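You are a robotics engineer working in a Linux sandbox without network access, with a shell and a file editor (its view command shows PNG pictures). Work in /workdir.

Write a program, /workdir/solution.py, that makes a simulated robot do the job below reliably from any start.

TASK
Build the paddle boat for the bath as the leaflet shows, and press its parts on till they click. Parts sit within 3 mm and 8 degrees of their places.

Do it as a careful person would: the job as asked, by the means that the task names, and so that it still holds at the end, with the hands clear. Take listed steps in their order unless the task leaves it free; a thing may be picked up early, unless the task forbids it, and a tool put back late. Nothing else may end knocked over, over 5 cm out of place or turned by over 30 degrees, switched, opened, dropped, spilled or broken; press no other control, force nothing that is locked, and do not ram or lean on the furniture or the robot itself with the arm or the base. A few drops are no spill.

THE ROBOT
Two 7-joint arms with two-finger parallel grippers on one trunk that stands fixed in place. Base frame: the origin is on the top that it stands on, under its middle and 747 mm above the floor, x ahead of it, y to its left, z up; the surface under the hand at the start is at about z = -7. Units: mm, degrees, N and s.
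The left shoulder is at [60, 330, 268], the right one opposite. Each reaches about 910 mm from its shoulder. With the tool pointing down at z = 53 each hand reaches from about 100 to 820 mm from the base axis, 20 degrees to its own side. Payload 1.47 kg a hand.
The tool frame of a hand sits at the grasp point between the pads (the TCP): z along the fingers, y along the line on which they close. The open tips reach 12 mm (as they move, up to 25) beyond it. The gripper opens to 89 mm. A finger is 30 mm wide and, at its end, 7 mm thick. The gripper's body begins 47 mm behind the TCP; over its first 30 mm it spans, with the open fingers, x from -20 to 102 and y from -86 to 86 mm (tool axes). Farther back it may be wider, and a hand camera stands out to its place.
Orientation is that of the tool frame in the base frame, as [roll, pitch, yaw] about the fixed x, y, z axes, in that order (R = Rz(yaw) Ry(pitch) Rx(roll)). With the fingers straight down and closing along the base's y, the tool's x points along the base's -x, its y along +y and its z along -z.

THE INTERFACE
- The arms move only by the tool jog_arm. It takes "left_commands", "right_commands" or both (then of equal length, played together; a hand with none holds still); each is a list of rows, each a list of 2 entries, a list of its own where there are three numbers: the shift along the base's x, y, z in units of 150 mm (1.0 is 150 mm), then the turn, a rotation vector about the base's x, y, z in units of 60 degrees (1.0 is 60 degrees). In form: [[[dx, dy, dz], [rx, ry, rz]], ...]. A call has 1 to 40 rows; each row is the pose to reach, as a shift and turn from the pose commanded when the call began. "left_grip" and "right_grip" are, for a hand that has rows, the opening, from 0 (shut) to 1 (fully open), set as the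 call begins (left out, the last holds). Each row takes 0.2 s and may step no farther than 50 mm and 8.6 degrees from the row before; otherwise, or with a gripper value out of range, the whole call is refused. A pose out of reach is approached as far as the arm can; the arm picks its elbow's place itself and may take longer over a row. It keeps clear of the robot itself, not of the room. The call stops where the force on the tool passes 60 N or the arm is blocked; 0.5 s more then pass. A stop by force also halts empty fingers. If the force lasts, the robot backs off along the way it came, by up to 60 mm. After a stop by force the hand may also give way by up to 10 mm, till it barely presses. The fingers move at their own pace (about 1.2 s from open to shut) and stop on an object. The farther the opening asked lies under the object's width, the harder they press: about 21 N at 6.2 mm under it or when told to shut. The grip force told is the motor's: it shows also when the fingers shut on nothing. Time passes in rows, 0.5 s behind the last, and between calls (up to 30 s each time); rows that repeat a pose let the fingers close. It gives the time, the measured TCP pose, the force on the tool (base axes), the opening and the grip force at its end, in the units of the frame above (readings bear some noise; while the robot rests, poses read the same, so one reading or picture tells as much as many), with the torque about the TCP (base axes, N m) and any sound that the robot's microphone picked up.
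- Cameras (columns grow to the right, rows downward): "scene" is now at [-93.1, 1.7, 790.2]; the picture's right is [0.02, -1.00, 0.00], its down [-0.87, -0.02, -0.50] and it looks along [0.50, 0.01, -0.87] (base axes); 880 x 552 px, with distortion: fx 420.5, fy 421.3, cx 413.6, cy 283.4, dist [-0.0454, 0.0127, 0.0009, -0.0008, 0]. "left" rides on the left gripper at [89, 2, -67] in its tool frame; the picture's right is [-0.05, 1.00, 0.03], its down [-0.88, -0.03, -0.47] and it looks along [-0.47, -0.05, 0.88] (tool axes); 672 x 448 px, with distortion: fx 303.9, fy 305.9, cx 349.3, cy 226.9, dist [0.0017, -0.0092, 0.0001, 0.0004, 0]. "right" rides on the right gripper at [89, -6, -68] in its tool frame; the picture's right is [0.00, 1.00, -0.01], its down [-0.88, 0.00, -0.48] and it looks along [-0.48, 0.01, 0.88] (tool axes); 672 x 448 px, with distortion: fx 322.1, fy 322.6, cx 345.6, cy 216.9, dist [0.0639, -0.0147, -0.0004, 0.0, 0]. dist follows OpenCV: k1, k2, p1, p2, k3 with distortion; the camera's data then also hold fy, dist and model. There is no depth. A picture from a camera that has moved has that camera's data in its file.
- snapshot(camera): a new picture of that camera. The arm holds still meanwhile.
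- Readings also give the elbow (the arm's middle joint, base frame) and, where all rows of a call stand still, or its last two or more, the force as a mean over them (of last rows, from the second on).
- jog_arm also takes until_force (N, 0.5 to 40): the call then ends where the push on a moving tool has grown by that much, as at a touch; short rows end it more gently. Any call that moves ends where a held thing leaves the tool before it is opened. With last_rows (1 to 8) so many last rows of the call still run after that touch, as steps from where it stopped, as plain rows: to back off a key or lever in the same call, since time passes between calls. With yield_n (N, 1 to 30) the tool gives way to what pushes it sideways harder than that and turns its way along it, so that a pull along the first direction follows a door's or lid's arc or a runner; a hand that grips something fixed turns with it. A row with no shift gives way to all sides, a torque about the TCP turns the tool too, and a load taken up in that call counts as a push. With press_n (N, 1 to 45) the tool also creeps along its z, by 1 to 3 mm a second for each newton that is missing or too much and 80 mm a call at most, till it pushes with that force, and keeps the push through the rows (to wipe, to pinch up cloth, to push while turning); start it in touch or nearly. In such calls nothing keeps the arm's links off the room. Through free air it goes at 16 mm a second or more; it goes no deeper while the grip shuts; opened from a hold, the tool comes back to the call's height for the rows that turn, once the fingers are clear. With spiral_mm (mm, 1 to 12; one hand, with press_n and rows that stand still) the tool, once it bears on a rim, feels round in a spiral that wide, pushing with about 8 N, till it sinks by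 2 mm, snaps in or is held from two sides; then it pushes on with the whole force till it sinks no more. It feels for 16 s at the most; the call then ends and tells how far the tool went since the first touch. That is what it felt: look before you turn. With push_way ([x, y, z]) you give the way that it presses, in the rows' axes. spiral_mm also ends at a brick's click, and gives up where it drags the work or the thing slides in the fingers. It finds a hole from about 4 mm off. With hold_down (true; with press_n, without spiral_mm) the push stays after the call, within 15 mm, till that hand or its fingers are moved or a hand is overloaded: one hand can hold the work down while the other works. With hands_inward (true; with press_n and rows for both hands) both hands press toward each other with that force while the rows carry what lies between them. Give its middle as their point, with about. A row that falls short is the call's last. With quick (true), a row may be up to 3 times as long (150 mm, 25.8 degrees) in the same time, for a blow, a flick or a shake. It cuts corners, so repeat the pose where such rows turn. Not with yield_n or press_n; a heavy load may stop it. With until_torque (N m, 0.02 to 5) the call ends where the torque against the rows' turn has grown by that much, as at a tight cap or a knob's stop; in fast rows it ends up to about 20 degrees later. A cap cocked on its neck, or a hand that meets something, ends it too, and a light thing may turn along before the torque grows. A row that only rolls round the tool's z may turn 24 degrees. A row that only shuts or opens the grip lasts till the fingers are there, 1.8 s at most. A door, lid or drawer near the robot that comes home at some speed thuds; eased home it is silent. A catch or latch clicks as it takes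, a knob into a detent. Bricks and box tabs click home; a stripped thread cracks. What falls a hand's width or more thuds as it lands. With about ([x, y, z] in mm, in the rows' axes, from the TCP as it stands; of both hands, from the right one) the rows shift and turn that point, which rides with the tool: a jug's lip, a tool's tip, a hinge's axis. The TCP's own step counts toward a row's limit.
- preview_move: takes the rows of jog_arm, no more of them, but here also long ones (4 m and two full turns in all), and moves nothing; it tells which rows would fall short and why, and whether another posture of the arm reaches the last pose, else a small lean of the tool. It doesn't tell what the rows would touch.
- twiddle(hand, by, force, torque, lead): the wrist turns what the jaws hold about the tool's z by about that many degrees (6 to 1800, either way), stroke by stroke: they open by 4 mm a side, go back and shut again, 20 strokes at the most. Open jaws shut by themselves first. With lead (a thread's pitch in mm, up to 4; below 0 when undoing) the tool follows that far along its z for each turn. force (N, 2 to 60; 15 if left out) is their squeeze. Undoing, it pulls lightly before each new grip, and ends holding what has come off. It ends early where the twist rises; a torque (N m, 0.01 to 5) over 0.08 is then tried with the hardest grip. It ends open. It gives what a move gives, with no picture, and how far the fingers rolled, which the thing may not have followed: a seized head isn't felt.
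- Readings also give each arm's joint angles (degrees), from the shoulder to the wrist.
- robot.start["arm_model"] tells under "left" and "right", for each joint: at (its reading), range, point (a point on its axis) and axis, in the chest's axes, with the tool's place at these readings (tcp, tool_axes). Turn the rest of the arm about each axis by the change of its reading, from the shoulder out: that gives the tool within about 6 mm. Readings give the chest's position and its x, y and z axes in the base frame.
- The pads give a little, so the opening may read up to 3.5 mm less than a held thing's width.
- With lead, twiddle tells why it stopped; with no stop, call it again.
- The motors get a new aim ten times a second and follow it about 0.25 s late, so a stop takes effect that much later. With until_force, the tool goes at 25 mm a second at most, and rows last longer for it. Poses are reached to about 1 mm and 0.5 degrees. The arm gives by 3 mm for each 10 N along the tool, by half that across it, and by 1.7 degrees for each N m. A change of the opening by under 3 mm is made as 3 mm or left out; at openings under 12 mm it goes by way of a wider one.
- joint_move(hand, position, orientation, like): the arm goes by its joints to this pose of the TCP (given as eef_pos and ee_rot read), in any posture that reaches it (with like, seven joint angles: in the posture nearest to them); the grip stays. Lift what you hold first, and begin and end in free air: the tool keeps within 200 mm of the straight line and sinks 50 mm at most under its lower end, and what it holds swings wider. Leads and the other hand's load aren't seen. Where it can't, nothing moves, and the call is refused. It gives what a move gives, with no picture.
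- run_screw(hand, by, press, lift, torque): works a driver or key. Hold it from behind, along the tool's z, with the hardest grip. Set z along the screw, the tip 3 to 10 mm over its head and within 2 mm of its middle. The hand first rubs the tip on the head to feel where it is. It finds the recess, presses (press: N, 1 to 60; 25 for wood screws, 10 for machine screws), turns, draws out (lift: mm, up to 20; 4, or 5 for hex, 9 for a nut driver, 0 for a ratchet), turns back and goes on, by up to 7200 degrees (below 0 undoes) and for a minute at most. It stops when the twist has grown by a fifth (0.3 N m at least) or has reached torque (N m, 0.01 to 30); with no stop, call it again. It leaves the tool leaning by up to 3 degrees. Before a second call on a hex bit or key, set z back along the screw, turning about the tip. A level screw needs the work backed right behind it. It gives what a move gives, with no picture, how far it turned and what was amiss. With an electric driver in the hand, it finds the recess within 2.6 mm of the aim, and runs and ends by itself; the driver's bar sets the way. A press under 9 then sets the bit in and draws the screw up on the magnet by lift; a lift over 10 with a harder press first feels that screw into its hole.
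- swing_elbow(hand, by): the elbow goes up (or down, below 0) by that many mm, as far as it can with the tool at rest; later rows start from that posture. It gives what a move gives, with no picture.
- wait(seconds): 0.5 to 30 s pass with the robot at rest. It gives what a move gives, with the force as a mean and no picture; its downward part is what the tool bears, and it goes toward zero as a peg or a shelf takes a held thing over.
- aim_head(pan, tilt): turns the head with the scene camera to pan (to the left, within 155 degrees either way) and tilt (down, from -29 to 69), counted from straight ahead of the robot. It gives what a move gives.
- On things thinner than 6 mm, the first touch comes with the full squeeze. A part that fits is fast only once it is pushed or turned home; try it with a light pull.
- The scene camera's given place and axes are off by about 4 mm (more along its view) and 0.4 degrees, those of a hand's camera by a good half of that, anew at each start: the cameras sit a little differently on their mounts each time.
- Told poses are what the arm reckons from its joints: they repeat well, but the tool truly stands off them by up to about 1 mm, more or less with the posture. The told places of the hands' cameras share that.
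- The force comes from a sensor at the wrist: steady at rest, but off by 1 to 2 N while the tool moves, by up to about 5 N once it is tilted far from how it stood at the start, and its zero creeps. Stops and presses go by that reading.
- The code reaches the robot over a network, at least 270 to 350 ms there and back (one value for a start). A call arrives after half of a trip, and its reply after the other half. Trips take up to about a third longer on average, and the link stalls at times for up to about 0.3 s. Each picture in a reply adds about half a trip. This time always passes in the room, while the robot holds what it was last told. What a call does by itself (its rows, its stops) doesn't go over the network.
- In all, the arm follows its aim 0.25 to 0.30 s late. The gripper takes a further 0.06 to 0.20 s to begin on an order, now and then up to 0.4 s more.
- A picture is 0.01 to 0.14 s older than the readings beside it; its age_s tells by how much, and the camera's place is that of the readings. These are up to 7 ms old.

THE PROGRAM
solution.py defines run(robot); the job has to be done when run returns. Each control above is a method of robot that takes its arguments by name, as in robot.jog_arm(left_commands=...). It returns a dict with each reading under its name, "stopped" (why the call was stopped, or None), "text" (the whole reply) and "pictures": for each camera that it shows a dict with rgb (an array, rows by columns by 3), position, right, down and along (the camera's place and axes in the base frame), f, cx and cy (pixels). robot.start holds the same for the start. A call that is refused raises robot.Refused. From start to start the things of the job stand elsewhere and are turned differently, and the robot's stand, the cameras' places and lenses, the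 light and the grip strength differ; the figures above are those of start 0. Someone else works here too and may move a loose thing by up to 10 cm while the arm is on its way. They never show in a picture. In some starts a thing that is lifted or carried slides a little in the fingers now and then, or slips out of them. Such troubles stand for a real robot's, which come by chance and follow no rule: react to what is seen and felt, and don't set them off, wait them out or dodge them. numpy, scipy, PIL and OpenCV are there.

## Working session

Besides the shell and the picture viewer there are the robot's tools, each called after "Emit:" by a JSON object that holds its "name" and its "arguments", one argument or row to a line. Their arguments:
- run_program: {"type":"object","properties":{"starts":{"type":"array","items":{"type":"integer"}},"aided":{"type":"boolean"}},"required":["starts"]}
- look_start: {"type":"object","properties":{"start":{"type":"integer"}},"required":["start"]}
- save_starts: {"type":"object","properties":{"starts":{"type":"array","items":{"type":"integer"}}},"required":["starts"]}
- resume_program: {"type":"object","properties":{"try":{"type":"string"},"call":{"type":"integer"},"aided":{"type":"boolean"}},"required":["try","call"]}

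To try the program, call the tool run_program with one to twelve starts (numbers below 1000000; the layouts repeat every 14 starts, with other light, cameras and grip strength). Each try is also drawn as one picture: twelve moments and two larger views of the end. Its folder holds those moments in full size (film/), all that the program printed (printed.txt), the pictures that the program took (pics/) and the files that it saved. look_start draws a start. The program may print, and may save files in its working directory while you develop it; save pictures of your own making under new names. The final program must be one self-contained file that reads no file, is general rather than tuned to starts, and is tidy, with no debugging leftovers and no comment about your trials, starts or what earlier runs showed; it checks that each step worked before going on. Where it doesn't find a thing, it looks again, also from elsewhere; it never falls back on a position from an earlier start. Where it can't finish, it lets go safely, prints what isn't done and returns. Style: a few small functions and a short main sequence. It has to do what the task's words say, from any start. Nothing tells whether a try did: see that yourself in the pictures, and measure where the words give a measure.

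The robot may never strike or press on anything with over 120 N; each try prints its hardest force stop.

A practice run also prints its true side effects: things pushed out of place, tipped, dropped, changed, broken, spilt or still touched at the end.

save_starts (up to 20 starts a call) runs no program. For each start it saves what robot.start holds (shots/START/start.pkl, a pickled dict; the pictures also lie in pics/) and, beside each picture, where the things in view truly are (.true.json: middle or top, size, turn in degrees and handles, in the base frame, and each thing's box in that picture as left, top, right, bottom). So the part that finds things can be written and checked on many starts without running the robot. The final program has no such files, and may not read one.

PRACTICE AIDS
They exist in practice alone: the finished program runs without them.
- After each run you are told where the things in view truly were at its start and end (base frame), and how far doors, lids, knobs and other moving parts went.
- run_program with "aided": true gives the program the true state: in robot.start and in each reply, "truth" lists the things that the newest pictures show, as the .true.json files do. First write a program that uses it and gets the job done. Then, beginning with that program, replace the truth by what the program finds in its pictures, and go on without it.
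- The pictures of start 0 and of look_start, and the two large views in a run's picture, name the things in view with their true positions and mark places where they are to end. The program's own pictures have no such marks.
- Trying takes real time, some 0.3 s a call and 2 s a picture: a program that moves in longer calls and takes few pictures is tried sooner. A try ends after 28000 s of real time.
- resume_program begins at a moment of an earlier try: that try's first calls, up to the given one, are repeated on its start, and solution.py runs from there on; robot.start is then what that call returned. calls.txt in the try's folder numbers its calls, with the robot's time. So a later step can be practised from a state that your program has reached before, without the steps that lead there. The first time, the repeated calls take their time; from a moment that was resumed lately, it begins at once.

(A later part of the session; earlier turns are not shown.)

```bash
cd /workdir && cat src/g_*.py src/h_*.py src/i_*.py
```

```text
# ---------------------------------------------------------------- the robot

class Hand:
    """One arm with its gripper and camera. The readings are shared with the other hand."""

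    def __init__(self, robot, name, readings):
        self.robot, self.name, self.readings = robot, name, readings
        chest = pose(readings["chest position"])
        chest[:3, :3] = np.transpose(readings["chest axes"])
        self.arm = Arm(readings["arm_model"][name], chest)
        self.told_mount = self.mount = inverse(self.tool) @ View(readings["pictures"][name]).camera
        self.tint, self.clicked = BOARD_TINT, False
        self.other = self.held = self.grasp = None

    def read(self, what):
        return np.array(self.readings[f"{self.name}_{what}"], float)

    @property
    def tool(self):
        return pose(self.read("eef_pos"), Rotation.from_euler("xyz", self.read("ee_rot"), True).as_rotvec(True))

    @property
    def posture(self):
        return self.read("joint angles")

    @property
    def width(self):
        return float(self.read("gripper_width"))

    @property
    def force(self):
        return self.read("wrist_force")

    def call(self, control, **arguments):
        try:
            reply = getattr(self.robot, control)(**arguments)
        except self.robot.Refused as refusal:
            raise Failed(str(refusal)) from refusal
        self.readings.update(reply)
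        self.clicked |= "snap" in str(reply.get("heard"))
        return reply["stopped"]

    def jog(self, shift=(0, 0, 0), turn=(0, 0, 0), step=25, opening=None, **options):
        """A straight move from the commanded pose, by so many mm a row."""
        count = int(np.clip(np.ceil(max(norm(shift) / step, norm(turn) / 6)), 1, 40))
        whole = np.array([np.divide(shift, 150), np.divide(turn, 60)])
        options[f"{self.name}_commands"] = [(whole * (k + 1) / count).tolist() for k in range(count)]
        if opening is not None:
            options[f"{self.name}_grip"] = float(np.clip(opening / FULL_OPENING, 0, 1))
        return self.call("jog_arm", **options)

    def glide(self, target, **options):
        return self.jog(*between(self.tool, target), **options)

    def swing(self, posture):
        """A move by the joints or, if that is refused, along the same way in straight pieces."""
        tools = self.arm.forward(np.linspace(self.posture, posture, 7)[1:])[0]
        angles = Rotation.from_matrix(tools[-1, :3, :3]).as_euler("xyz", True)
        try:
            stopped = self.call("joint_move", hand=self.name, position=tools[-1, :3, 3].tolist(),
                                orientation=angles.tolist(), like=posture.tolist())
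        except Failed:
            stopped = any(self.glide(tool) or max(apart(self.tool, tool)) > 15 for tool in tools)
        if stopped:
            raise Failed(f"the {self.name} arm is held up")

    def picture(self):
        view = View(self.robot.snapshot(camera=self.name)["pictures"][self.name])
        view.hand, view.tool = self, view.camera @ inverse(self.told_mount)
        for hand, tool in ((self, view.tool), (self.other, self.other.tool)):
            boxes = hand_boxes(hand.width, hand.width)[:3 if hand is self else None]
            balls = hand.arm.balls(hand.posture, hand.width)[0, :9 if hand is self else -7]
            view.robot += list(apply(tool, box_corners(boxes + [[-1], [1]])))
            view.robot += [ball[:3] + ball[3] * unit(grid(*[[-1, 0, 1]] * 3)) for ball in balls]
        return self.develop(view)

    def develop(self, view):
        """Applies what is known of the camera to one of its views, and leaves the robot out of it."""
        view.camera = view.tool @ self.mount
        view.cover(view.robot)
        classify(view, self.tint)
        return view

    def calibrate(self, views):
        """Learns where the camera really sits from the open fingers, which stay sharp in a blend of views."""
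        blend = copy.copy(views[0])
        blend.camera, blend.lab = self.told_mount, np.mean([view.lab for view in views], axis=0)
        blend.cover([grid([-18, 18], [-70, 70], [-42, -24])])
        fits = [fit([blend], OPEN_FINGERS, pose(shift), (4, 4, 4, 0, 0, 0, 0), spans=(12, 8, 5, 3, 2, 2),
                    silhouette=True) for shift in grid([-3, 3], [-4, 0, 4], [-3, 3])]
        at, share = max(fits, key=lambda pair: pair[1])
        if share > 0.5:
            self.mount = inverse(at) @ self.told_mount


# ---------------------------------------------------------------- what stands where

UNSEEN_HEIGHT = 240
POST = [(0, 0, z, 58 if z < 60 else 46) for z in range(0, 850, 20)] + [(45, 0, 85, 40), (45, 0, 110, 40)]


class Part:
    def __init__(self, name, step=None):
        self.name, self.step, self.kind = name, step, KINDS[name]
        self.shape, self.at, self.mounted = Shape(SOLIDS[name]), None, False

    @property
    def middle(self):
        return apply(self.at, self.shape.middle)

    def imagined(self, at):
        twin = copy.copy(self)
        twin.at = at
        return twin


class Bench:
    """The hands and all that is known of the things on the table."""

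    def __init__(self, robot):
        readings = dict(robot.start)
        self.robot, self.hands = robot, [Hand(robot, name, readings) for name in HANDS]
        self.hands[0].other, self.hands[1].other = self.hands[::-1]
        self.parts = [Part("hull")] + [Part(step.name, step) for step in STEPS]
        self.hull, self.scale = self.parts[0], 1.0
        self.board = self.leaflet = None
        self.random, self.restless = np.random.default_rng(0), 0

    def seat(self, part):
        return self.hull.at @ pose(np.multiply(part.step.place, self.scale))

    def joined(self):
        return [part for part in self.parts if part.mounted and not part.step.drop]

    def boat(self):
        """The hull with all that has clicked onto it, as one part."""
        boat = self.hull.imagined(self.hull.at)
        fitted = [moved(solid, part.step.place) for part in self.joined() for solid in SOLIDS[part.name]]
        boat.shape = Shape(SOLIDS["hull"] + fitted, self.scale)
        return boat

    def move_boat(self, at):
        """Notes a new pose for the hull and what is on it; one that is scaled resizes the kit."""
        growth = norm(at[:3, 0])
        at = at @ np.diag([1 / growth] * 3 + [1])
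        self.scale *= growth
        for part in self.parts:
            if abs(growth - 1) > 1e-6:
                part.shape = Shape(SOLIDS[part.name], self.scale)
            if part.mounted:
                part.at = at @ inverse(self.hull.at) @ part.at
        self.hull.at = at

    def placed(self, without=()):
        return [part for part in self.parts if part.at is not None and part not in without]

    def loose(self):
        return [part for part in self.placed([self.hull]) if not part.mounted]

    def things(self, without=()):
        """Shapes and poses of all that may hide something."""
        leaflet = [] if self.leaflet is None else [(LEAFLET, self.leaflet)]
        return [(part.shape, part.at) for part in self.placed(without)] + leaflet

    def inside_board(self, points):
        """How far some points lie within the board's edges."""
        return (BOARD_SIZE[:2] / 2 - np.abs(apply(inverse(self.board), points)[..., :2])).min(-1)

    def ground(self, points, margin=0):
        return self.board[2, 3] - BOARD_SIZE[2] * (self.inside_board(points) < -margin)

    def grounded(self, shape, at):
        """A pose raised or lowered onto the board or the table, if the shape nearly rests on one."""
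        lowest, middle = apply(at, shape.corners)[:, 2].min(), apply(at, shape.middle)
        rise = min((self.ground(middle, margin) - lowest for margin in (-10, 10)), key=abs)
        return pose(UP * rise * (rise > -4)) @ at

    def likelihood(self, places):
        """How likely a loose part is to lie at some places: near the board and not in or behind something."""
        along, behind, _ = apply(inverse(self.leaflet), places).T
        free = (behind < 10) | (np.abs(along) > 215)
        for base in [np.zeros(3)] + [hand.arm.shoulder for hand in self.hands]:
            free &= np.abs(places - base)[:, :2].max(1) > (75 if base.any() else 60)
        for part in self.placed():
            free &= ~part.shape.holds(apply(inverse(part.at), places), 4)
        return free * np.exp(np.minimum(self.inside_board(places), 0) / 250)

    def taken(self, part, at):
        """Whether a part in some pose would be inside another one."""
        return any(shape.holds(apply(inverse(there) @ at, part.shape.skin)).mean() > 0.3
                   for shape, there in self.things([part]))

    def obstacles(self, without=()):
        """Points with radii that cover the parts, the leaflet, the table past the board and the head's post."""
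        points = [np.insert(apply(part.at, part.shape.skin[::16]), 3, 0, 1) for part in self.placed(without)]
        if self.leaflet is not None:
            sheet = grid(np.linspace(-210, 210, 29), np.linspace(0, 300, 21), [-9])
            stand = grid(np.linspace(-200, 200, 15), range(30, 190, 25), [-8])
            clutter = apply(self.leaflet, grid(range(510, 720, 50), range(-440, 70, 50), [20]))
            clutter = clutter[cdist(clutter, [part.middle for part in self.placed()]).min(1) > 85]
            points += [np.c_[apply(self.leaflet @ pose(turn=(60, 0, 0)), sheet), 15 + sheet[:, 1] / 15],
                       np.insert(apply(self.leaflet, stand), 3, 22, 1), np.insert(clutter, 3, 40, 1)]
        return np.concatenate([POST, *points])


class Space:
    """What one arm has to keep clear of: for its hand, maps of heights that are widened by some margins."""

    CORNER, SIZE, MARGINS = np.array([-300, -1000]), (1400, 2000), (0, 1, 2, 3, 5, 12)

    def __init__(self, bench, hand, other_posture, without=()):
        self.arm, self.floor = hand.arm, UNSEEN_HEIGHT + 40 if bench.leaflet is None else 50
        self.balls, self.other_arm = bench.obstacles(without), hand.other.arm.balls(other_posture, hand.other.width)[0]
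        self.column = self.arm.balls(hand.posture, 0)[0, :4]
        self.feet = np.array([(*(each.arm.shoulder - 200 * UP), 81) for each in bench.hands])
        heights = self.height_map(bench, np.r_[self.balls, self.column, self.other_arm[:4]], without)
        self.maps = [cv2.dilate(heights, cv2.getStructuringElement(cv2.MORPH_ELLIPSE, (2 * margin + 1,) * 2))
                     for margin in self.MARGINS]

    def cells(self, x, y):
        return tuple(np.int32(np.clip(v - low + 0.5, 0, size - 1)) for v, low, size in
                     zip((x, y), np.float32(self.CORNER), self.SIZE))

    def height_map(self, bench, balls, without):
        heights = np.zeros(self.SIZE, np.float32)
        if bench.board is not None:
            corners = apply(bench.board, (BOARD_SIZE / 2 + 3) * [(1, 1, 0), (1, -1, 0), (-1, -1, 0), (-1, 1, 0)])
            heights += bench.board[2, 3] - BOARD_SIZE[2]
            cv2.fillConvexPoly(heights, np.c_[self.cells(*corners.T[:2])[::-1]], bench.board[2, 3])
        for x, y, z, radius in sorted(balls[balls[:, 3] > 0], key=lambda ball: ball[2] + ball[3]):
            cv2.circle(heights, self.cells(x, y)[::-1], int(radius), z + radius, -1)
        for part in bench.placed(without):
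            x, y, z = np.float32(apply(part.at, part.shape.dust)).T
            np.maximum.at(heights, self.cells(x, y), z)
        return heights

    def hand_gaps(self, tools, points, levels=slice(None)):
        """For each tool pose, how high some points of the hand stay above each of some maps."""
        gaps, points = [], np.float32(np.insert(points, 3, 1, 1).T)
        for some in np.array_split(np.float32(tools), len(tools) // 200 + 1):
            rows, columns = self.cells(some[:, 0] @ points, some[:, 1] @ points)
            cells, z = rows * self.SIZE[1] + columns, some[:, 2] @ points
            gaps.append([(z - heights.take(cells)).min(1) for heights in self.maps[levels]])
        return np.hstack(gaps).T

    def link_gaps(self, postures, width):
        """For each posture, how far the links stay from things and the table, and the arm from the robot."""
        def gap(a, b):
            return (cdist(a[:, :3], b[:, :3]) - a[:, 3:] - b[:, 3]).min()

        return np.array([(gap(own[:-7], self.balls), (own[:-7, 2] - own[:-7, 3]).min(),
                          gap(own, self.other_arm), gap(own[-7:-4], self.column), gap(own[-2:], self.feet))
                         for own in self.arm.balls(postures, width)[:, 6:]]).reshape(-1, 5)

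    def leeway(self, postures, width, load=()):
        """By how much a hand with its load and the links exceed the distances that they keep on their way."""
        tools, points = self.arm.forward(postures)[0], np.array([*box_points(hand_boxes(width, width)), *load])
        return np.c_[self.hand_gaps(tools, points, slice(1, None, 2)) - 15, self.link_gaps(postures, width) - 12,
                     (tools[:, 2, :3] @ points.T).min(1) + tools[:, 2, 3] - self.floor]


# ---------------------------------------------------------------- getting about

PARKED = np.array([-40.0, -30, 0, 130, 0, 60, 0])
JOINT_SWEEP = np.array([1, 1, 0.6, 0.8, 0.45, 0.45, 0.2])
LONGEST_SWING = [60] * 6 + [170]
DOWN = pose(turn=(0, 180, 0))


def least(options):
    """Of some tuples that begin with a cost, the one that costs least."""
    return min(options, key=lambda option: option[0])


def cheapest(costs, extra, batch):
    """The index with about the least sum of its cost and of an extra cost that is dear to compute, and that sum."""
    best, lowest, order = 0, np.inf, np.argsort(costs)
    for k, start in enumerate(range(0, len(order), batch)):
        some = order[start:start + batch]
        some = some[costs[some] < lowest * 0.98 ** k]
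        if not len(some):
            break
        totals = costs[some] + extra(some)
        if totals.min() < lowest:
            best, lowest = some[totals.argmin()], totals.min()
    return best, lowest


def route(bench, hand, goal):
    """Postures that lead to a goal, each in a straight line of the joints from the last and clear of all."""
    arm, space = hand.arm, Space(bench, hand, hand.other.posture)
    load = apply(inverse(hand.grasp), hand.held.shape.skin) if hand.held else ()
    swivel = (goal - hand.posture) * np.eye(7)[0]
    ends = np.array([hand.posture, goal, (hand.posture + goal) / 2, hand.posture + swivel, goal - swivel])
    raised = [arm.solve(pose(UP * z) @ arm.forward(ends)[0], ends)[0] for z in (40, 110, 210, 320)]
    folded = np.where([1, 0, 0, 0, 0, 0, 1], ends, PARKED)
    stops = np.r_[ends, np.clip(np.concatenate([*raised, folded]), arm.low, arm.high)]
    at_ends, places = space.leeway(ends[:2], hand.width, load), arm.forward(ends[:2])[0][:, :3, 3]

    def shortfall(a, b):
        way = np.linspace(stops[a], stops[b], int(np.abs((stops[a] - stops[b]) * JOINT_SWEEP).max()) + 3)
        near_end = cdist(arm.forward(way)[0][:, :3, 3], places) < 80
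        return ((near_end[..., None] * (at_ends - 3)).min(1, initial=0) - space.leeway(way, hand.width, load)).max()

    lengths, checked = cdist(stops * JOINT_SWEEP, stops * JOINT_SWEEP) + 25, set()
    while (before := dijkstra(lengths, indices=0, return_predecessors=True)[1])[1] >= 0:
        path = [1]
        while path[0]:
            path.insert(0, before[path[0]])
        legs = set(itertools.pairwise(path)) - checked
        if not legs:
            return stops[path]
        checked |= legs
        for leg in legs:
            short = shortfall(*leg)
            lengths[leg] = (lengths[leg] + 1000 * (short > 0)) * (short < 9)
    raise Failed(f"no free way for the {hand.name} arm")


def travel(bench, hand, goal):
    if np.abs(goal - hand.posture).max() < 0.5:
        return
    for start, stop in itertools.pairwise(route(bench, hand, goal)):
        for posture in np.linspace(start, stop, int(np.max(np.abs(stop - start) / LONGEST_SWING)) + 2)[1:]:
            hand.swing(posture)


def park(bench, hand):
    if np.abs(hand.posture - PARKED).max() > 10:
        travel(bench, hand, PARKED)


def viewpoint(bench, hand, point, distance, unlike):
    """The best posture from which a hand's camera sees a point, and its cost."""
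    yaw, tilt, farther = grid(range(0, 360, 20), [-10, 8, 28, 48, 66], [1, 1.3, 1.8]).T
    tools = np.array([pose(point) @ yawed(a) @ DOWN @ pose(turn=(0, t, 0)) @
                      pose(-apply(hand.mount, UP * distance * k)) for a, t, k in zip(yaw, tilt, farther)])
    postures, miss = hand.arm.solve(tools)
    cameras = tools @ hand.mount
    costs = ((tilt - 28) / 14) ** 2 + 50 * (farther - 1) + hand.arm.strain(postures)
    costs += 0.15 * norm((postures - hand.posture) * JOINT_SWEEP, axis=1)
    for eye in unlike:
        costs += 40 * np.exp(-(norm(unit(point - eye) - cameras[:, :3, 2], axis=1) / 0.4) ** 2)
    clear = (Space(bench, hand, PARKED).leeway(postures, hand.width) > 10).all(1)
    screens = [(shape, at) for shape, at in bench.things() if norm(apply(at, shape.middle) - point) > 20]
    best, cost = cheapest(np.where((miss < 1) & clear, costs, np.inf),
                          lambda some: [30 * hidden(eye, point[None], screens)[0] for eye in cameras[some, :3, 3]], 8)
    return cost, hand, postures[best]


def look_at(bench, point, distance, hands=None, unlike=()):
    """A picture of a point, by the hand that gets there best, and from another side than some eyes."""
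    cost, hand, posture = least(viewpoint(bench, hand, point, distance, unlike) for hand in hands or bench.hands)
    if cost == np.inf:
        raise Failed("no place to look from")
    park(bench, hand.other)
    travel(bench, hand, posture)
    return hand.picture()


def look_round(bench, point, distance, count):
    views = []
    for _ in range(count):
        views.append(look_at(bench, point, distance, unlike=[view.eye for view in views]))
    return views
```

```bash
cd /workdir && cat src/j_*.py src/k_*.py
```

```text
# ---------------------------------------------------------------- the first look round

def fit_boat(bench, views, doubt=(4, 4, 0, 0, 0, 3, 0), focus=None):
    """Corrects the boat's pose, and the kit's size if that is in doubt; tells whether the boat is there."""
    at, share = fit(views, bench.boat().shape, bench.hull.at, doubt, bench.things([bench.hull, *bench.joined()]),
                    spans=(12, 8, 5, 3, 2, 2), focus=focus)
    if share > 0.4:
        bench.move_boat(at)
    return share > 0.4


def find_boat(bench, views, size_doubt):
    """Searches some views for the boat and gives its pose."""
    boat, found = bench.boat(), []
    places, clarity = blobs(views, bench.hull.shape, 30)
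    for place in places[np.argsort(-clarity)[:3]]:
        near = best_views(views, place, boat.shape.radius, [], 4)
        found += [refine(near, boat.shape, at, [], (8, 8, 4, 0, 0, 5, size_doubt), spans=(14, 10, 7, 5, 3, 2))
                  for at in near and guesses(near, boat, UPRIGHT, place, [3])]
    match = best_match(found)
    if match.share < 0.25:
        raise Failed("the hull is not to be seen")
    return match.at


def find_board(bench, views):
    """The board is the patch of its colour that comes nearest to its size."""
    level, boxes = bench.hull.at[2, 3], []
    shown = plan_view(views, [view.colours[BOARD] for view in views], level)
    for cutoff in (0.3, 0.45, 0.6, 0.75):
        labels = ndimage.label(ndimage.binary_opening(shown > cutoff, np.ones((4, 4))))[0]
        large = np.flatnonzero(np.bincount(labels.ravel())[1:] > 4000) + 1
        boxes += [cv2.minAreaRect(np.float32(grid(MAP_X, MAP_Y)[labels.ravel() == k])) for k in large]
    misfit = [np.abs(np.sort(size)[::-1] - BOARD_SIZE[:2]).max() for _, size, _ in boxes]
    if min(misfit, default=np.inf) > 60:
        raise Failed("the board is not to be seen")
    middle, size, angle = boxes[np.argmin(misfit)]
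    stretch = np.diag([*(np.sort(size)[::-1] + 2) / BOARD_SIZE[:2], 1, 1])
    bench.board = pose((*middle, level)) @ yawed(angle + 90 * (size[0] < size[1])) @ stretch


def find_leaflet(bench, views):
    """The leaflet leans back from one of the board's long edges; its print tells which."""
    def printed(at):
        points = apply(at, LEAFLET.skin[::8])
        seen = [(view, view.project(points)[0]) for view in views]
        return np.concatenate([view.read(view.edges.max(0), px[view.shows(px)]) for view, px in seen] + [[0]]).mean()

    at = max((levelled(bench.board) @ yawed(side) @ pose((0, 188, -1.5)) for side in (0, 180)), key=printed)
    fits = [fit(views, LEAFLET, at @ pose(shift), (15, 8, 1, 0, 0, 2, 3),
                spans=(16, 12, 8, 5, 3, 2), frame=at, silhouette=True)
            for shift in grid([-16, 0, 16], [-10, 0, 10], [0])]
    fitted, share = max(fits, key=lambda pair: pair[1])
    bench.leaflet = fitted if share > 0.3 else at


def overview(bench):
    """Pictures from high above the whole table; leaves both hands parked."""
    views = []
    for hand in bench.hands:
        hand.jog(UP * max(330 - hand.tool[2, 3], 0), opening=FULL_OPENING)
    park(bench, bench.hands[1])
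    for hand in bench.hands:
        for swivel, wrist in ((62, 60), (30, 60), (22, 30), (-2, 60), (-40, 60)):
            travel(bench, hand, np.r_[swivel, PARKED[1:5], wrist, 0])
            views.append(hand.picture())
    return views


def learn_cameras(bench, views):
    """Finds each camera's true place and its colour cast."""
    for hand in bench.hands:
        hand.calibrate([view for view in views if view.hand is hand])
    bench.move_boat(find_boat(bench, [view.hand.develop(view) for view in views], 4))
    for hand in bench.hands:
        hand.tint = board_tint([view for view in views if view.hand is hand], bench.hull.at[:3, 3])
    for view in views:
        view.hand.develop(view)


def sweep(bench, distance):
    """Closer pictures of the board and of the table round it, by both hands."""
    points, views = apply(bench.board, grid([-300, -100, 100, 300], [-130, 130], [0])), []
    for hand, point in itertools.product(bench.hands, sorted(points, key=lambda p: p[1])):
        if norm(point - hand.arm.shoulder) < 880:
            with suppress(Failed):
                views.append(look_at(bench, point, distance, [hand]))
    return views


def measure_hull(bench, views):
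    """Close views of the hull give the kit's size and the board's height."""
    if not fit_boat(bench, views, (4, 4, 4, 0, 0, 3, 3)):
        raise Failed("the hull is not where it was")
    bench.board[2, 3] += bench.hull.at[2, 3] - bench.ground(bench.hull.at[:3, 3], 20)


def match_near(bench, views, part, place):
    """The way in which a part is likeliest to be lying near a place."""
    def plausible(at):
        return not bench.taken(part, at) and best_views(near, apply(at, part.shape.middle), part.shape.radius, others)

    others = bench.things([part])
    near, best = best_views(views, place, part.shape.radius, others), NO_MATCH
    levels = np.unique([bench.ground(place, margin) for margin in (-30, 30)])
    for rests, lead in ((part.kind.rests, 0), (part.kind.rare, 0.06)):
        found = [refine(near, part.shape, at, others, (5, 5, 3, 9, 9, 9, 0), spans=(8, 6, 4, 3, 2, 2))
                 for at in near and guesses(near, part, rests, place, levels)]
        best = best_match([best] + [match for match in found if match.share > best.share + lead and plausible(match.at)])
    return best


def find_parts(bench, views, enough):
    """Looks for the parts whose places aren't known, the large ones first."""
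    for part in sorted(bench.parts, key=lambda part: -np.prod(np.ptp(part.shape.corners, axis=0))):
        if part.at is None:
            places, clarity = blobs(views, part.shape, bench.board[2, 3] + 14)
            chance, best = clarity * bench.likelihood(places), NO_MATCH
            for i in np.argsort(-chance)[:25]:
                if chance[i] and best.share < SURE:
                    best = best_match([best, match_near(bench, views, part, places[i])])
            part.at = best.at if best.share > enough else None


def sighting(bench, view, part):
    """The direction, in the tool's axes, in which a view shows a part's middle, if it does so clearly."""
    frame = pose(part.middle - view.eye) @ view.camera
    at, share = fit([view], part.shape, part.at, (5, 5, 0, 0, 0, 0, 0), bench.things([part]), frame=frame)
    return unit(apply(at, part.shape.middle) - view.eye) @ view.tool[:3, :3] if share > 0.55 else None


def tune_camera(bench, hand, views):
    """Shifts and turns a camera on its mount till its lines of sight to each part meet in one point."""
    seen = [(k, view.tool, ray) for k, part in enumerate(bench.placed()) for view in views
            if view.hand is hand and view.shows(view.project(part.middle)[0])
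            and (ray := sighting(bench, view, part)) is not None]
    if len(seen) < 20:
        return
    which, tools, rays = map(np.array, zip(*seen))
    same = which[:, None] == which

    def misses(x):
        change = pose(x[:3], x[3:])
        eyes, ways = (tools @ change @ hand.mount)[:, :3, 3:], (tools @ change)[:, :3, :3] @ rays[..., None]
        across = (np.eye(3) - ways * ways.transpose(0, 2, 1)) * -250 * ways[:, 2:] / eyes[:, 2:]
        meet = np.linalg.pinv(np.tensordot(same, across, 1), 1e-6) @ np.tensordot(same, across @ eyes, 1)
        return np.r_[(across @ (meet - eyes)).ravel(), 0.7 * x]

    x = least_squares(misses, np.zeros(6), loss="soft_l1", f_scale=0.5).x
    hand.mount = pose(x[:3], x[3:]) @ hand.mount
    for view in views:
        view.camera = view.tool @ view.hand.mount


def turn_to_beak(bench, views, duck, at):
    """A pose of the duck, turned about its axis so that the beak lies on the orange in some views."""
    def shown(there):
        points, total = apply(there, BEAK[0][1:-1, ::2].reshape(-1, 3) * bench.scale), 0
        for view in views:
            orange = view.read(view.colours[ORANGE], view.project(points)[0]) / 255
            total += (orange - 0.08) @ ~hidden(view.eye, points, [(duck.shape, there)])
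        return total

    return max((at @ yawed(angle) for angle in range(0, 360, 4)), key=shown)


def settle(bench, views, part):
    """Corrects a loose part's pose by the views that show it best, or forgets it if it isn't there."""
    others = bench.things([part])
    views = best_views(views, part.middle, part.shape.radius, others)
    match = refine(views, part.shape, part.at, others)
    if match.share < 0.5:
        match = best_match([match, match_near(bench, views, part, part.middle)])
    if part.name == "duck":
        match = refine(views, part.shape, turn_to_beak(bench, views, part, match.at), others, spans=(3, 2, 2, 2))
    if lean(match.at) < 8:
        upright = refine(views, part.shape, levelled(match.at), others, (2, 2, 2, 0, 0, 8, 0), spans=(3, 2, 2))
        match = upright if upright.share > 0.9 * match.share else match
    part.at = bench.grounded(part.shape, match.at) if match.share > 0.42 else None


def survey(bench):
    """Finds the board, the leaflet, the hull and the parts, and calibrates the cameras on them."""
    views = overview(bench)
    learn_cameras(bench, views)
    find_board(bench, views)
    find_leaflet(bench, views)
    views += sweep(bench, 300) + look_round(bench, bench.hull.middle, 215, 3)
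    measure_hull(bench, views[-3:])
    find_parts(bench, views, 0.5)
    for hand in bench.hands:
        tune_camera(bench, hand, views)
    measure_hull(bench, views[-3:])
    for part in bench.loose():
        settle(bench, views, part)
    find_parts(bench, views, 0.47)


# ---------------------------------------------------------------- choosing a grasp

HOVER = 75
Stop = namedtuple("Stop", "cost tool above opening")
Plan = namedtuple("Plan", "cost hand width pick goal place")
NO_PLAN = Plan(np.inf, *[None] * 5)


def pad_poses(hold, scale):
    """Tool poses that put the pads on a hold that closes along y, each with a cost for a poor contact."""
    points, reach = np.insert(hold.points * scale, 1, 0, 1), fingertip(hold.width * scale)
    for tilt, depth, aside in grid(range(-170, 181, 10), [4, 5, 6.5, 8, 10, 12.5, 16], [-11, -8.5, -4.5, 0, 4.5, 8.5, 11]):
        turned = pose(turn=(0, 180 + tilt, 0))
        x, _, z = (points @ turned[:3, :3]).T
        covered = z < z.min() + depth - 1.5
        middle = x[covered].mean() + aside
        covered &= np.abs(x - middle) < 13
        if covered.any():
            cost = hold.cost + 40 / (norm(np.ptp(points[covered], axis=0)) + 4) + 50 / depth + 0.4 * abs(aside)
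            yield turned @ pose((middle, 0, z.min() + depth - reach)), cost


def fits_in_hand(shape, grip, width):
    """Whether nothing of a gripped shape sticks into the fingers, the palm or the camera."""
    x, y, z = ((shape.edge[::len(shape.edge) // 400 + 1] - grip[:3, 3]) @ grip[:3, :3]).T
    in_finger = (np.abs(x) < 18.5) & (np.abs(np.abs(y) - width / 2 - 5) < 4) & (z < fingertip(width) + 2.5)
    return not np.any(in_finger | ((x > -48) & (z < -44)))


def grasps(bench, part, hold, goal):
    """Tool poses in a part's frame that grip it from above or aslant, with their costs."""
    level = np.cross(part.at[2, :3] + goal[2, :3], UP)
    first = np.degrees(np.arctan2(level[1], level[0])) if norm(level) > 0.14 else 0
    pads, costs = map(np.array, zip(*pad_poses(hold, bench.scale)))
    frame = pose(hold.frame[:3, 3] * (bench.scale - 1)) @ hold.frame
    grips = np.concatenate([yawed(way - 90) @ frame @ pads @ yawed(flip) for flip in (0, 180)
                            for way in (first + np.arange(0, 180, 15) if hold.way is None else [hold.way])])
    tools = part.at @ grips
    costs = np.resize(costs, len(grips)) + (lean(-tools) / 25) ** 2 + (lean(-tools) / 50) ** 8
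    costs += 2 * bench.restless * np.sin((tools[:, :3, :3] * bench.random.normal(size=(3, 3))).sum((1, 2))) ** 2
    keep = (lean(-tools) < 76) & (np.abs(tools[:, 2, 1]) < hold.slope)
    keep[keep] = [fits_in_hand(part.shape, grip, hold.width * bench.scale) for grip in grips[keep]]
    return grips[keep], costs[keep]


def visits(space, tools, width, spare=(7, 16)):
    """What it costs to come straight down to each of some tool poses, the postures above, and the openings."""
    openings, costs = np.minimum(np.add(width, spare), FULL_OPENING), np.full((len(tools), 2), np.inf)
    hands = [box_points(hand_boxes(width, opening)) for opening in openings]
    free = np.flatnonzero(space.hand_gaps(tools, hands[0], slice(1))[:, 0] > -0.5)
    for k, points in enumerate(hands):
        gaps = np.maximum(space.hand_gaps(tools[free], points), 0)
        costs[free, k] = np.exp(-gaps / 1.3) @ [20, 20, 10, 5, 3, 3] + 5 * (k == 0)
    above, arm_costs = np.zeros((len(tools), 7)), np.full(len(tools), np.inf)
    for swivel in (0, -45, 45):
        if len(free):
            below, miss = space.arm.solve(tools[free], swivel=swivel)
            above[free], miss_above = space.arm.solve(pose(UP * HOVER) @ space.arm.drawn_back(tools[free]), below)
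            room, reached = np.zeros(len(free)), np.maximum(miss, miss_above) < 1
            room[reached] = np.hstack([space.link_gaps(some[reached], width) for some in (below, above[free])]).min(1)
            arm_costs[free] = np.where(room > 5, space.arm.strain(below) + 60 * np.exp(-room / 8), np.inf)
            free = free[reached & (room <= 5)]
    return Stop(costs.min(1) + arm_costs, tools, above, openings[costs.argmin(1)])


def plan_with(bench, hand, part, hold, goals, goal_costs, upright):
    """The best way to take a part by some hold to one of some poses, with the tool about so many degrees upright."""
    grips, costs = grasps(bench, part, hold, goals[0])
    if not len(grips):
        return NO_PLAN
    space, width = Space(bench, hand, PARKED, [part]), hold.width * bench.scale
    picks = visits(space, part.at @ grips, width)
    slant = np.degrees(np.arccos(np.clip(-grips[:, :3, 2] @ goals[:, 2, :3].T, -1, 1)))
    pairs = (costs + picks.cost)[:, None] + goal_costs + (slant / upright) ** 2
    corners = np.insert(box_corners(hand_boxes(width, width)).reshape(-1, 3), 3, 1, 1)
    lowest = np.array([(goal[2] @ grips @ corners.T).min(1) for goal in goals]).T
    pairs[(slant > min(5.2 * upright, 76)) | (lowest < bench.board[2, 3])] = np.inf
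    best, cost = cheapest(pairs.ravel(), lambda some: visits(
        space, goals[some % len(goals)] @ grips[some // len(goals)], width).cost, 1000)
    if cost == np.inf:
        return NO_PLAN
    i, k = divmod(best, len(goals))
    place = visits(space, goals[k] @ grips[[i]], width)
    return Plan(cost, hand, width, Stop(*(v[i] for v in picks)), goals[k], Stop(*(v[0] for v in place)))


def best_plan(bench, part, goals, goal_costs=0, upright=25, hands=None):
    best = NO_PLAN
    for hold, hand in itertools.product(part.kind.holds, hands or bench.hands):
        if hold.cost < best.cost and norm((part.middle - hand.arm.shoulder)[:2]) < 950:
            best = least([best, plan_with(bench, hand, part, hold, np.array(goals), goal_costs, upright)])
    return best


def awkward(hand, points):
    """A cost for points that are too near to or too far from an arm to reach straight down."""
    reach = norm((points - hand.arm.shoulder)[..., :2], axis=-1)
    return (np.maximum(330 - reach, 0) / 20) ** 2 + (np.maximum(reach - 570, 0) / 30) ** 2


def fitters(bench, part, site):
    """The hands that may fit a part: for a clip, only the one at the stern, as the other holds the bow."""
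    return [bench.hands[int(site[1, 0] > 0)]] if part.name == "clip" else bench.hands


def plan_fitting(bench, part, upright):
    seat, middle = bench.seat(part) @ pose(UP * part.step.drop), part.shape.middle
    goals = [seat @ yawed(yaw) @ pose(middle, (0, spin, 0)) @ pose(-middle)
             for yaw in range(0, 360, part.kind.turn or 15)
             for spin in (range(-40, 41, 10) if part.name == "wheel" else [0])]
    return best_plan(bench, part, goals, 0, upright, fitters(bench, part, bench.hull.at))


def spread_out(spots, costs, count):
    """The indices of the cheapest few spots that lie well apart."""
    for _ in range(count):
        yield (i := np.argmin(costs))
        costs = np.where(norm(spots - spots[i], axis=1) < 70, np.inf, costs)


def free_poses(bench, part, site, ways):
    """Poses in which a part, turned in some ways, rests on free spots beside the hull's site, and their costs."""
    work_room = apply(site, grid(range(-150, 151, 20), range(-70, 71, 20), [0]))
    things = cKDTree(np.r_[bench.obstacles([part])[:, :2], work_room[:, :2]])

    def badness(points):
        reach = [awkward(hand, points) + awkward(hand, apply(site, part.step.place))
                 for hand in fitters(bench, part, site)]
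        return np.min(reach, 0) + 150 * np.exp((min(part.shape.radius, 30) - things.query(points[..., :2])[0]) / 15)

    spots = apply(bench.board, grid(range(-300, 301, 15), range(-135, 136, 15), [0]))
    costs = badness(spots) + norm(spots - part.middle, axis=1) / 100
    chosen = {i for hand in bench.hands for i in spread_out(spots, costs + awkward(hand, spots), 4)}
    poses, costs = zip(*((resting(part.shape, yawed(yaw) @ turned, spots[i]), costs[i])
                         for i in chosen for turned in ways for yaw in range(0, 360, 30)))
    return np.array(poses), costs + badness(np.array([apply(at, UP * 80) for at in poses])) / 2


def plan_staging(bench, part, site, urge=100):
    """A way to stand a part on a free spot or, if that costs more than urge, to lay it where it is handier."""
    standing, costs = free_poses(bench, part, site, [pose()])
    if part.name == "flag":
        standing, costs = np.r_[standing, pose(UP * 5) @ standing], np.r_[costs, costs + 20]
    plan = best_plan(bench, part, standing, costs)
    if plan.cost < urge or lean(part.at) < 50:
        return plan
    sequels = [standing[costs.argmin()]]
    if part.name == "flag":
        sequels = [pose(UP * 5) @ sequels[0]] + ([bench.seat(part)] if bench.loose() == [part] else [])
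    on_side = [pose(turn=(0, 90, 0)) @ yawed(roll) for roll in range(0, 360, 90)]
    lying, costs = free_poses(bench, part, site, on_side if lean(part.at) > 135 else [part.at])
    handy = least(best_plan(bench, part.imagined(at), lying, costs) for at in sequels).goal
    costs += [urge - 10 if np.array_equal(at, handy) else urge + 50 for at in lying]
    return least([plan, best_plan(bench, part, lying, costs)])


def hull_sites(bench):
    """Level poses on the board where one hand reaches the bow and the other the stern, with their costs."""
    sites = np.array([pose(spot) @ yawed(side + yaw) for side in (-90, 90) for yaw in range(-45, 46, 15)
                      for spot in apply(bench.board, grid(range(-300, 301, 20), range(-130, 131, 20), [0]))])

    def at_sites(points):
        return np.einsum("nij,kj->nki", sites[:, :3, :3], points * bench.scale) + sites[:, None, :3, 3]

    sites = sites[bench.inside_board(at_sites(grid([-68, 112], [-30, 30], [0]))).min(1) > 10]
    ends = at_sites(grid([-113, 103], [0], [0]))
    left, right = (awkward(hand, ends) for hand in bench.hands)
    costs = (left + right[:, ::-1]).min(1) + 0.2 * (left + right).sum(1) + 8 * sites[:, 0, 0] ** 2
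    costs += 20 * np.exp((apply(inverse(bench.leaflet), ends)[..., 1].max(1) + 70) / 25)
    costs += 20 * np.exp((200 - norm(ends, axis=2).min(1)) / 25)
    costs += np.array([apart(site, bench.hull.at) for site in sites]) @ [1 / 200, 1 / 90]
    return sites, costs


def crowding(bench, part, sites):
    """How far a part reaches into the room that the hands need round the hull at some sites."""
    local = (inverse(sites) @ np.r_[part.middle, 1])[..., :2]
    return part.shape.radius + 40 - norm(np.maximum(np.abs(local) - np.multiply([118, 40], bench.scale), 0), axis=-1)


def choose_site(bench):
    """The best site for the hull, counting the parts that would have to make way."""
    sites, costs = hull_sites(bench)
    parts = bench.loose()
    blocking = np.array([crowding(bench, part, sites) > 0 for part in parts])
    clearing = functools.cache(lambda k: best_plan(bench, parts[k], [parts[k].at]).cost / 20)
    best, cost = cheapest(costs + 5 * blocking.sum(0),
                          lambda some: [sum(map(clearing, np.flatnonzero(blocking[:, i]))) for i in some], 5)
    if cost == np.inf:
        raise Failed("no room to build the boat")
    return sites[best]
```

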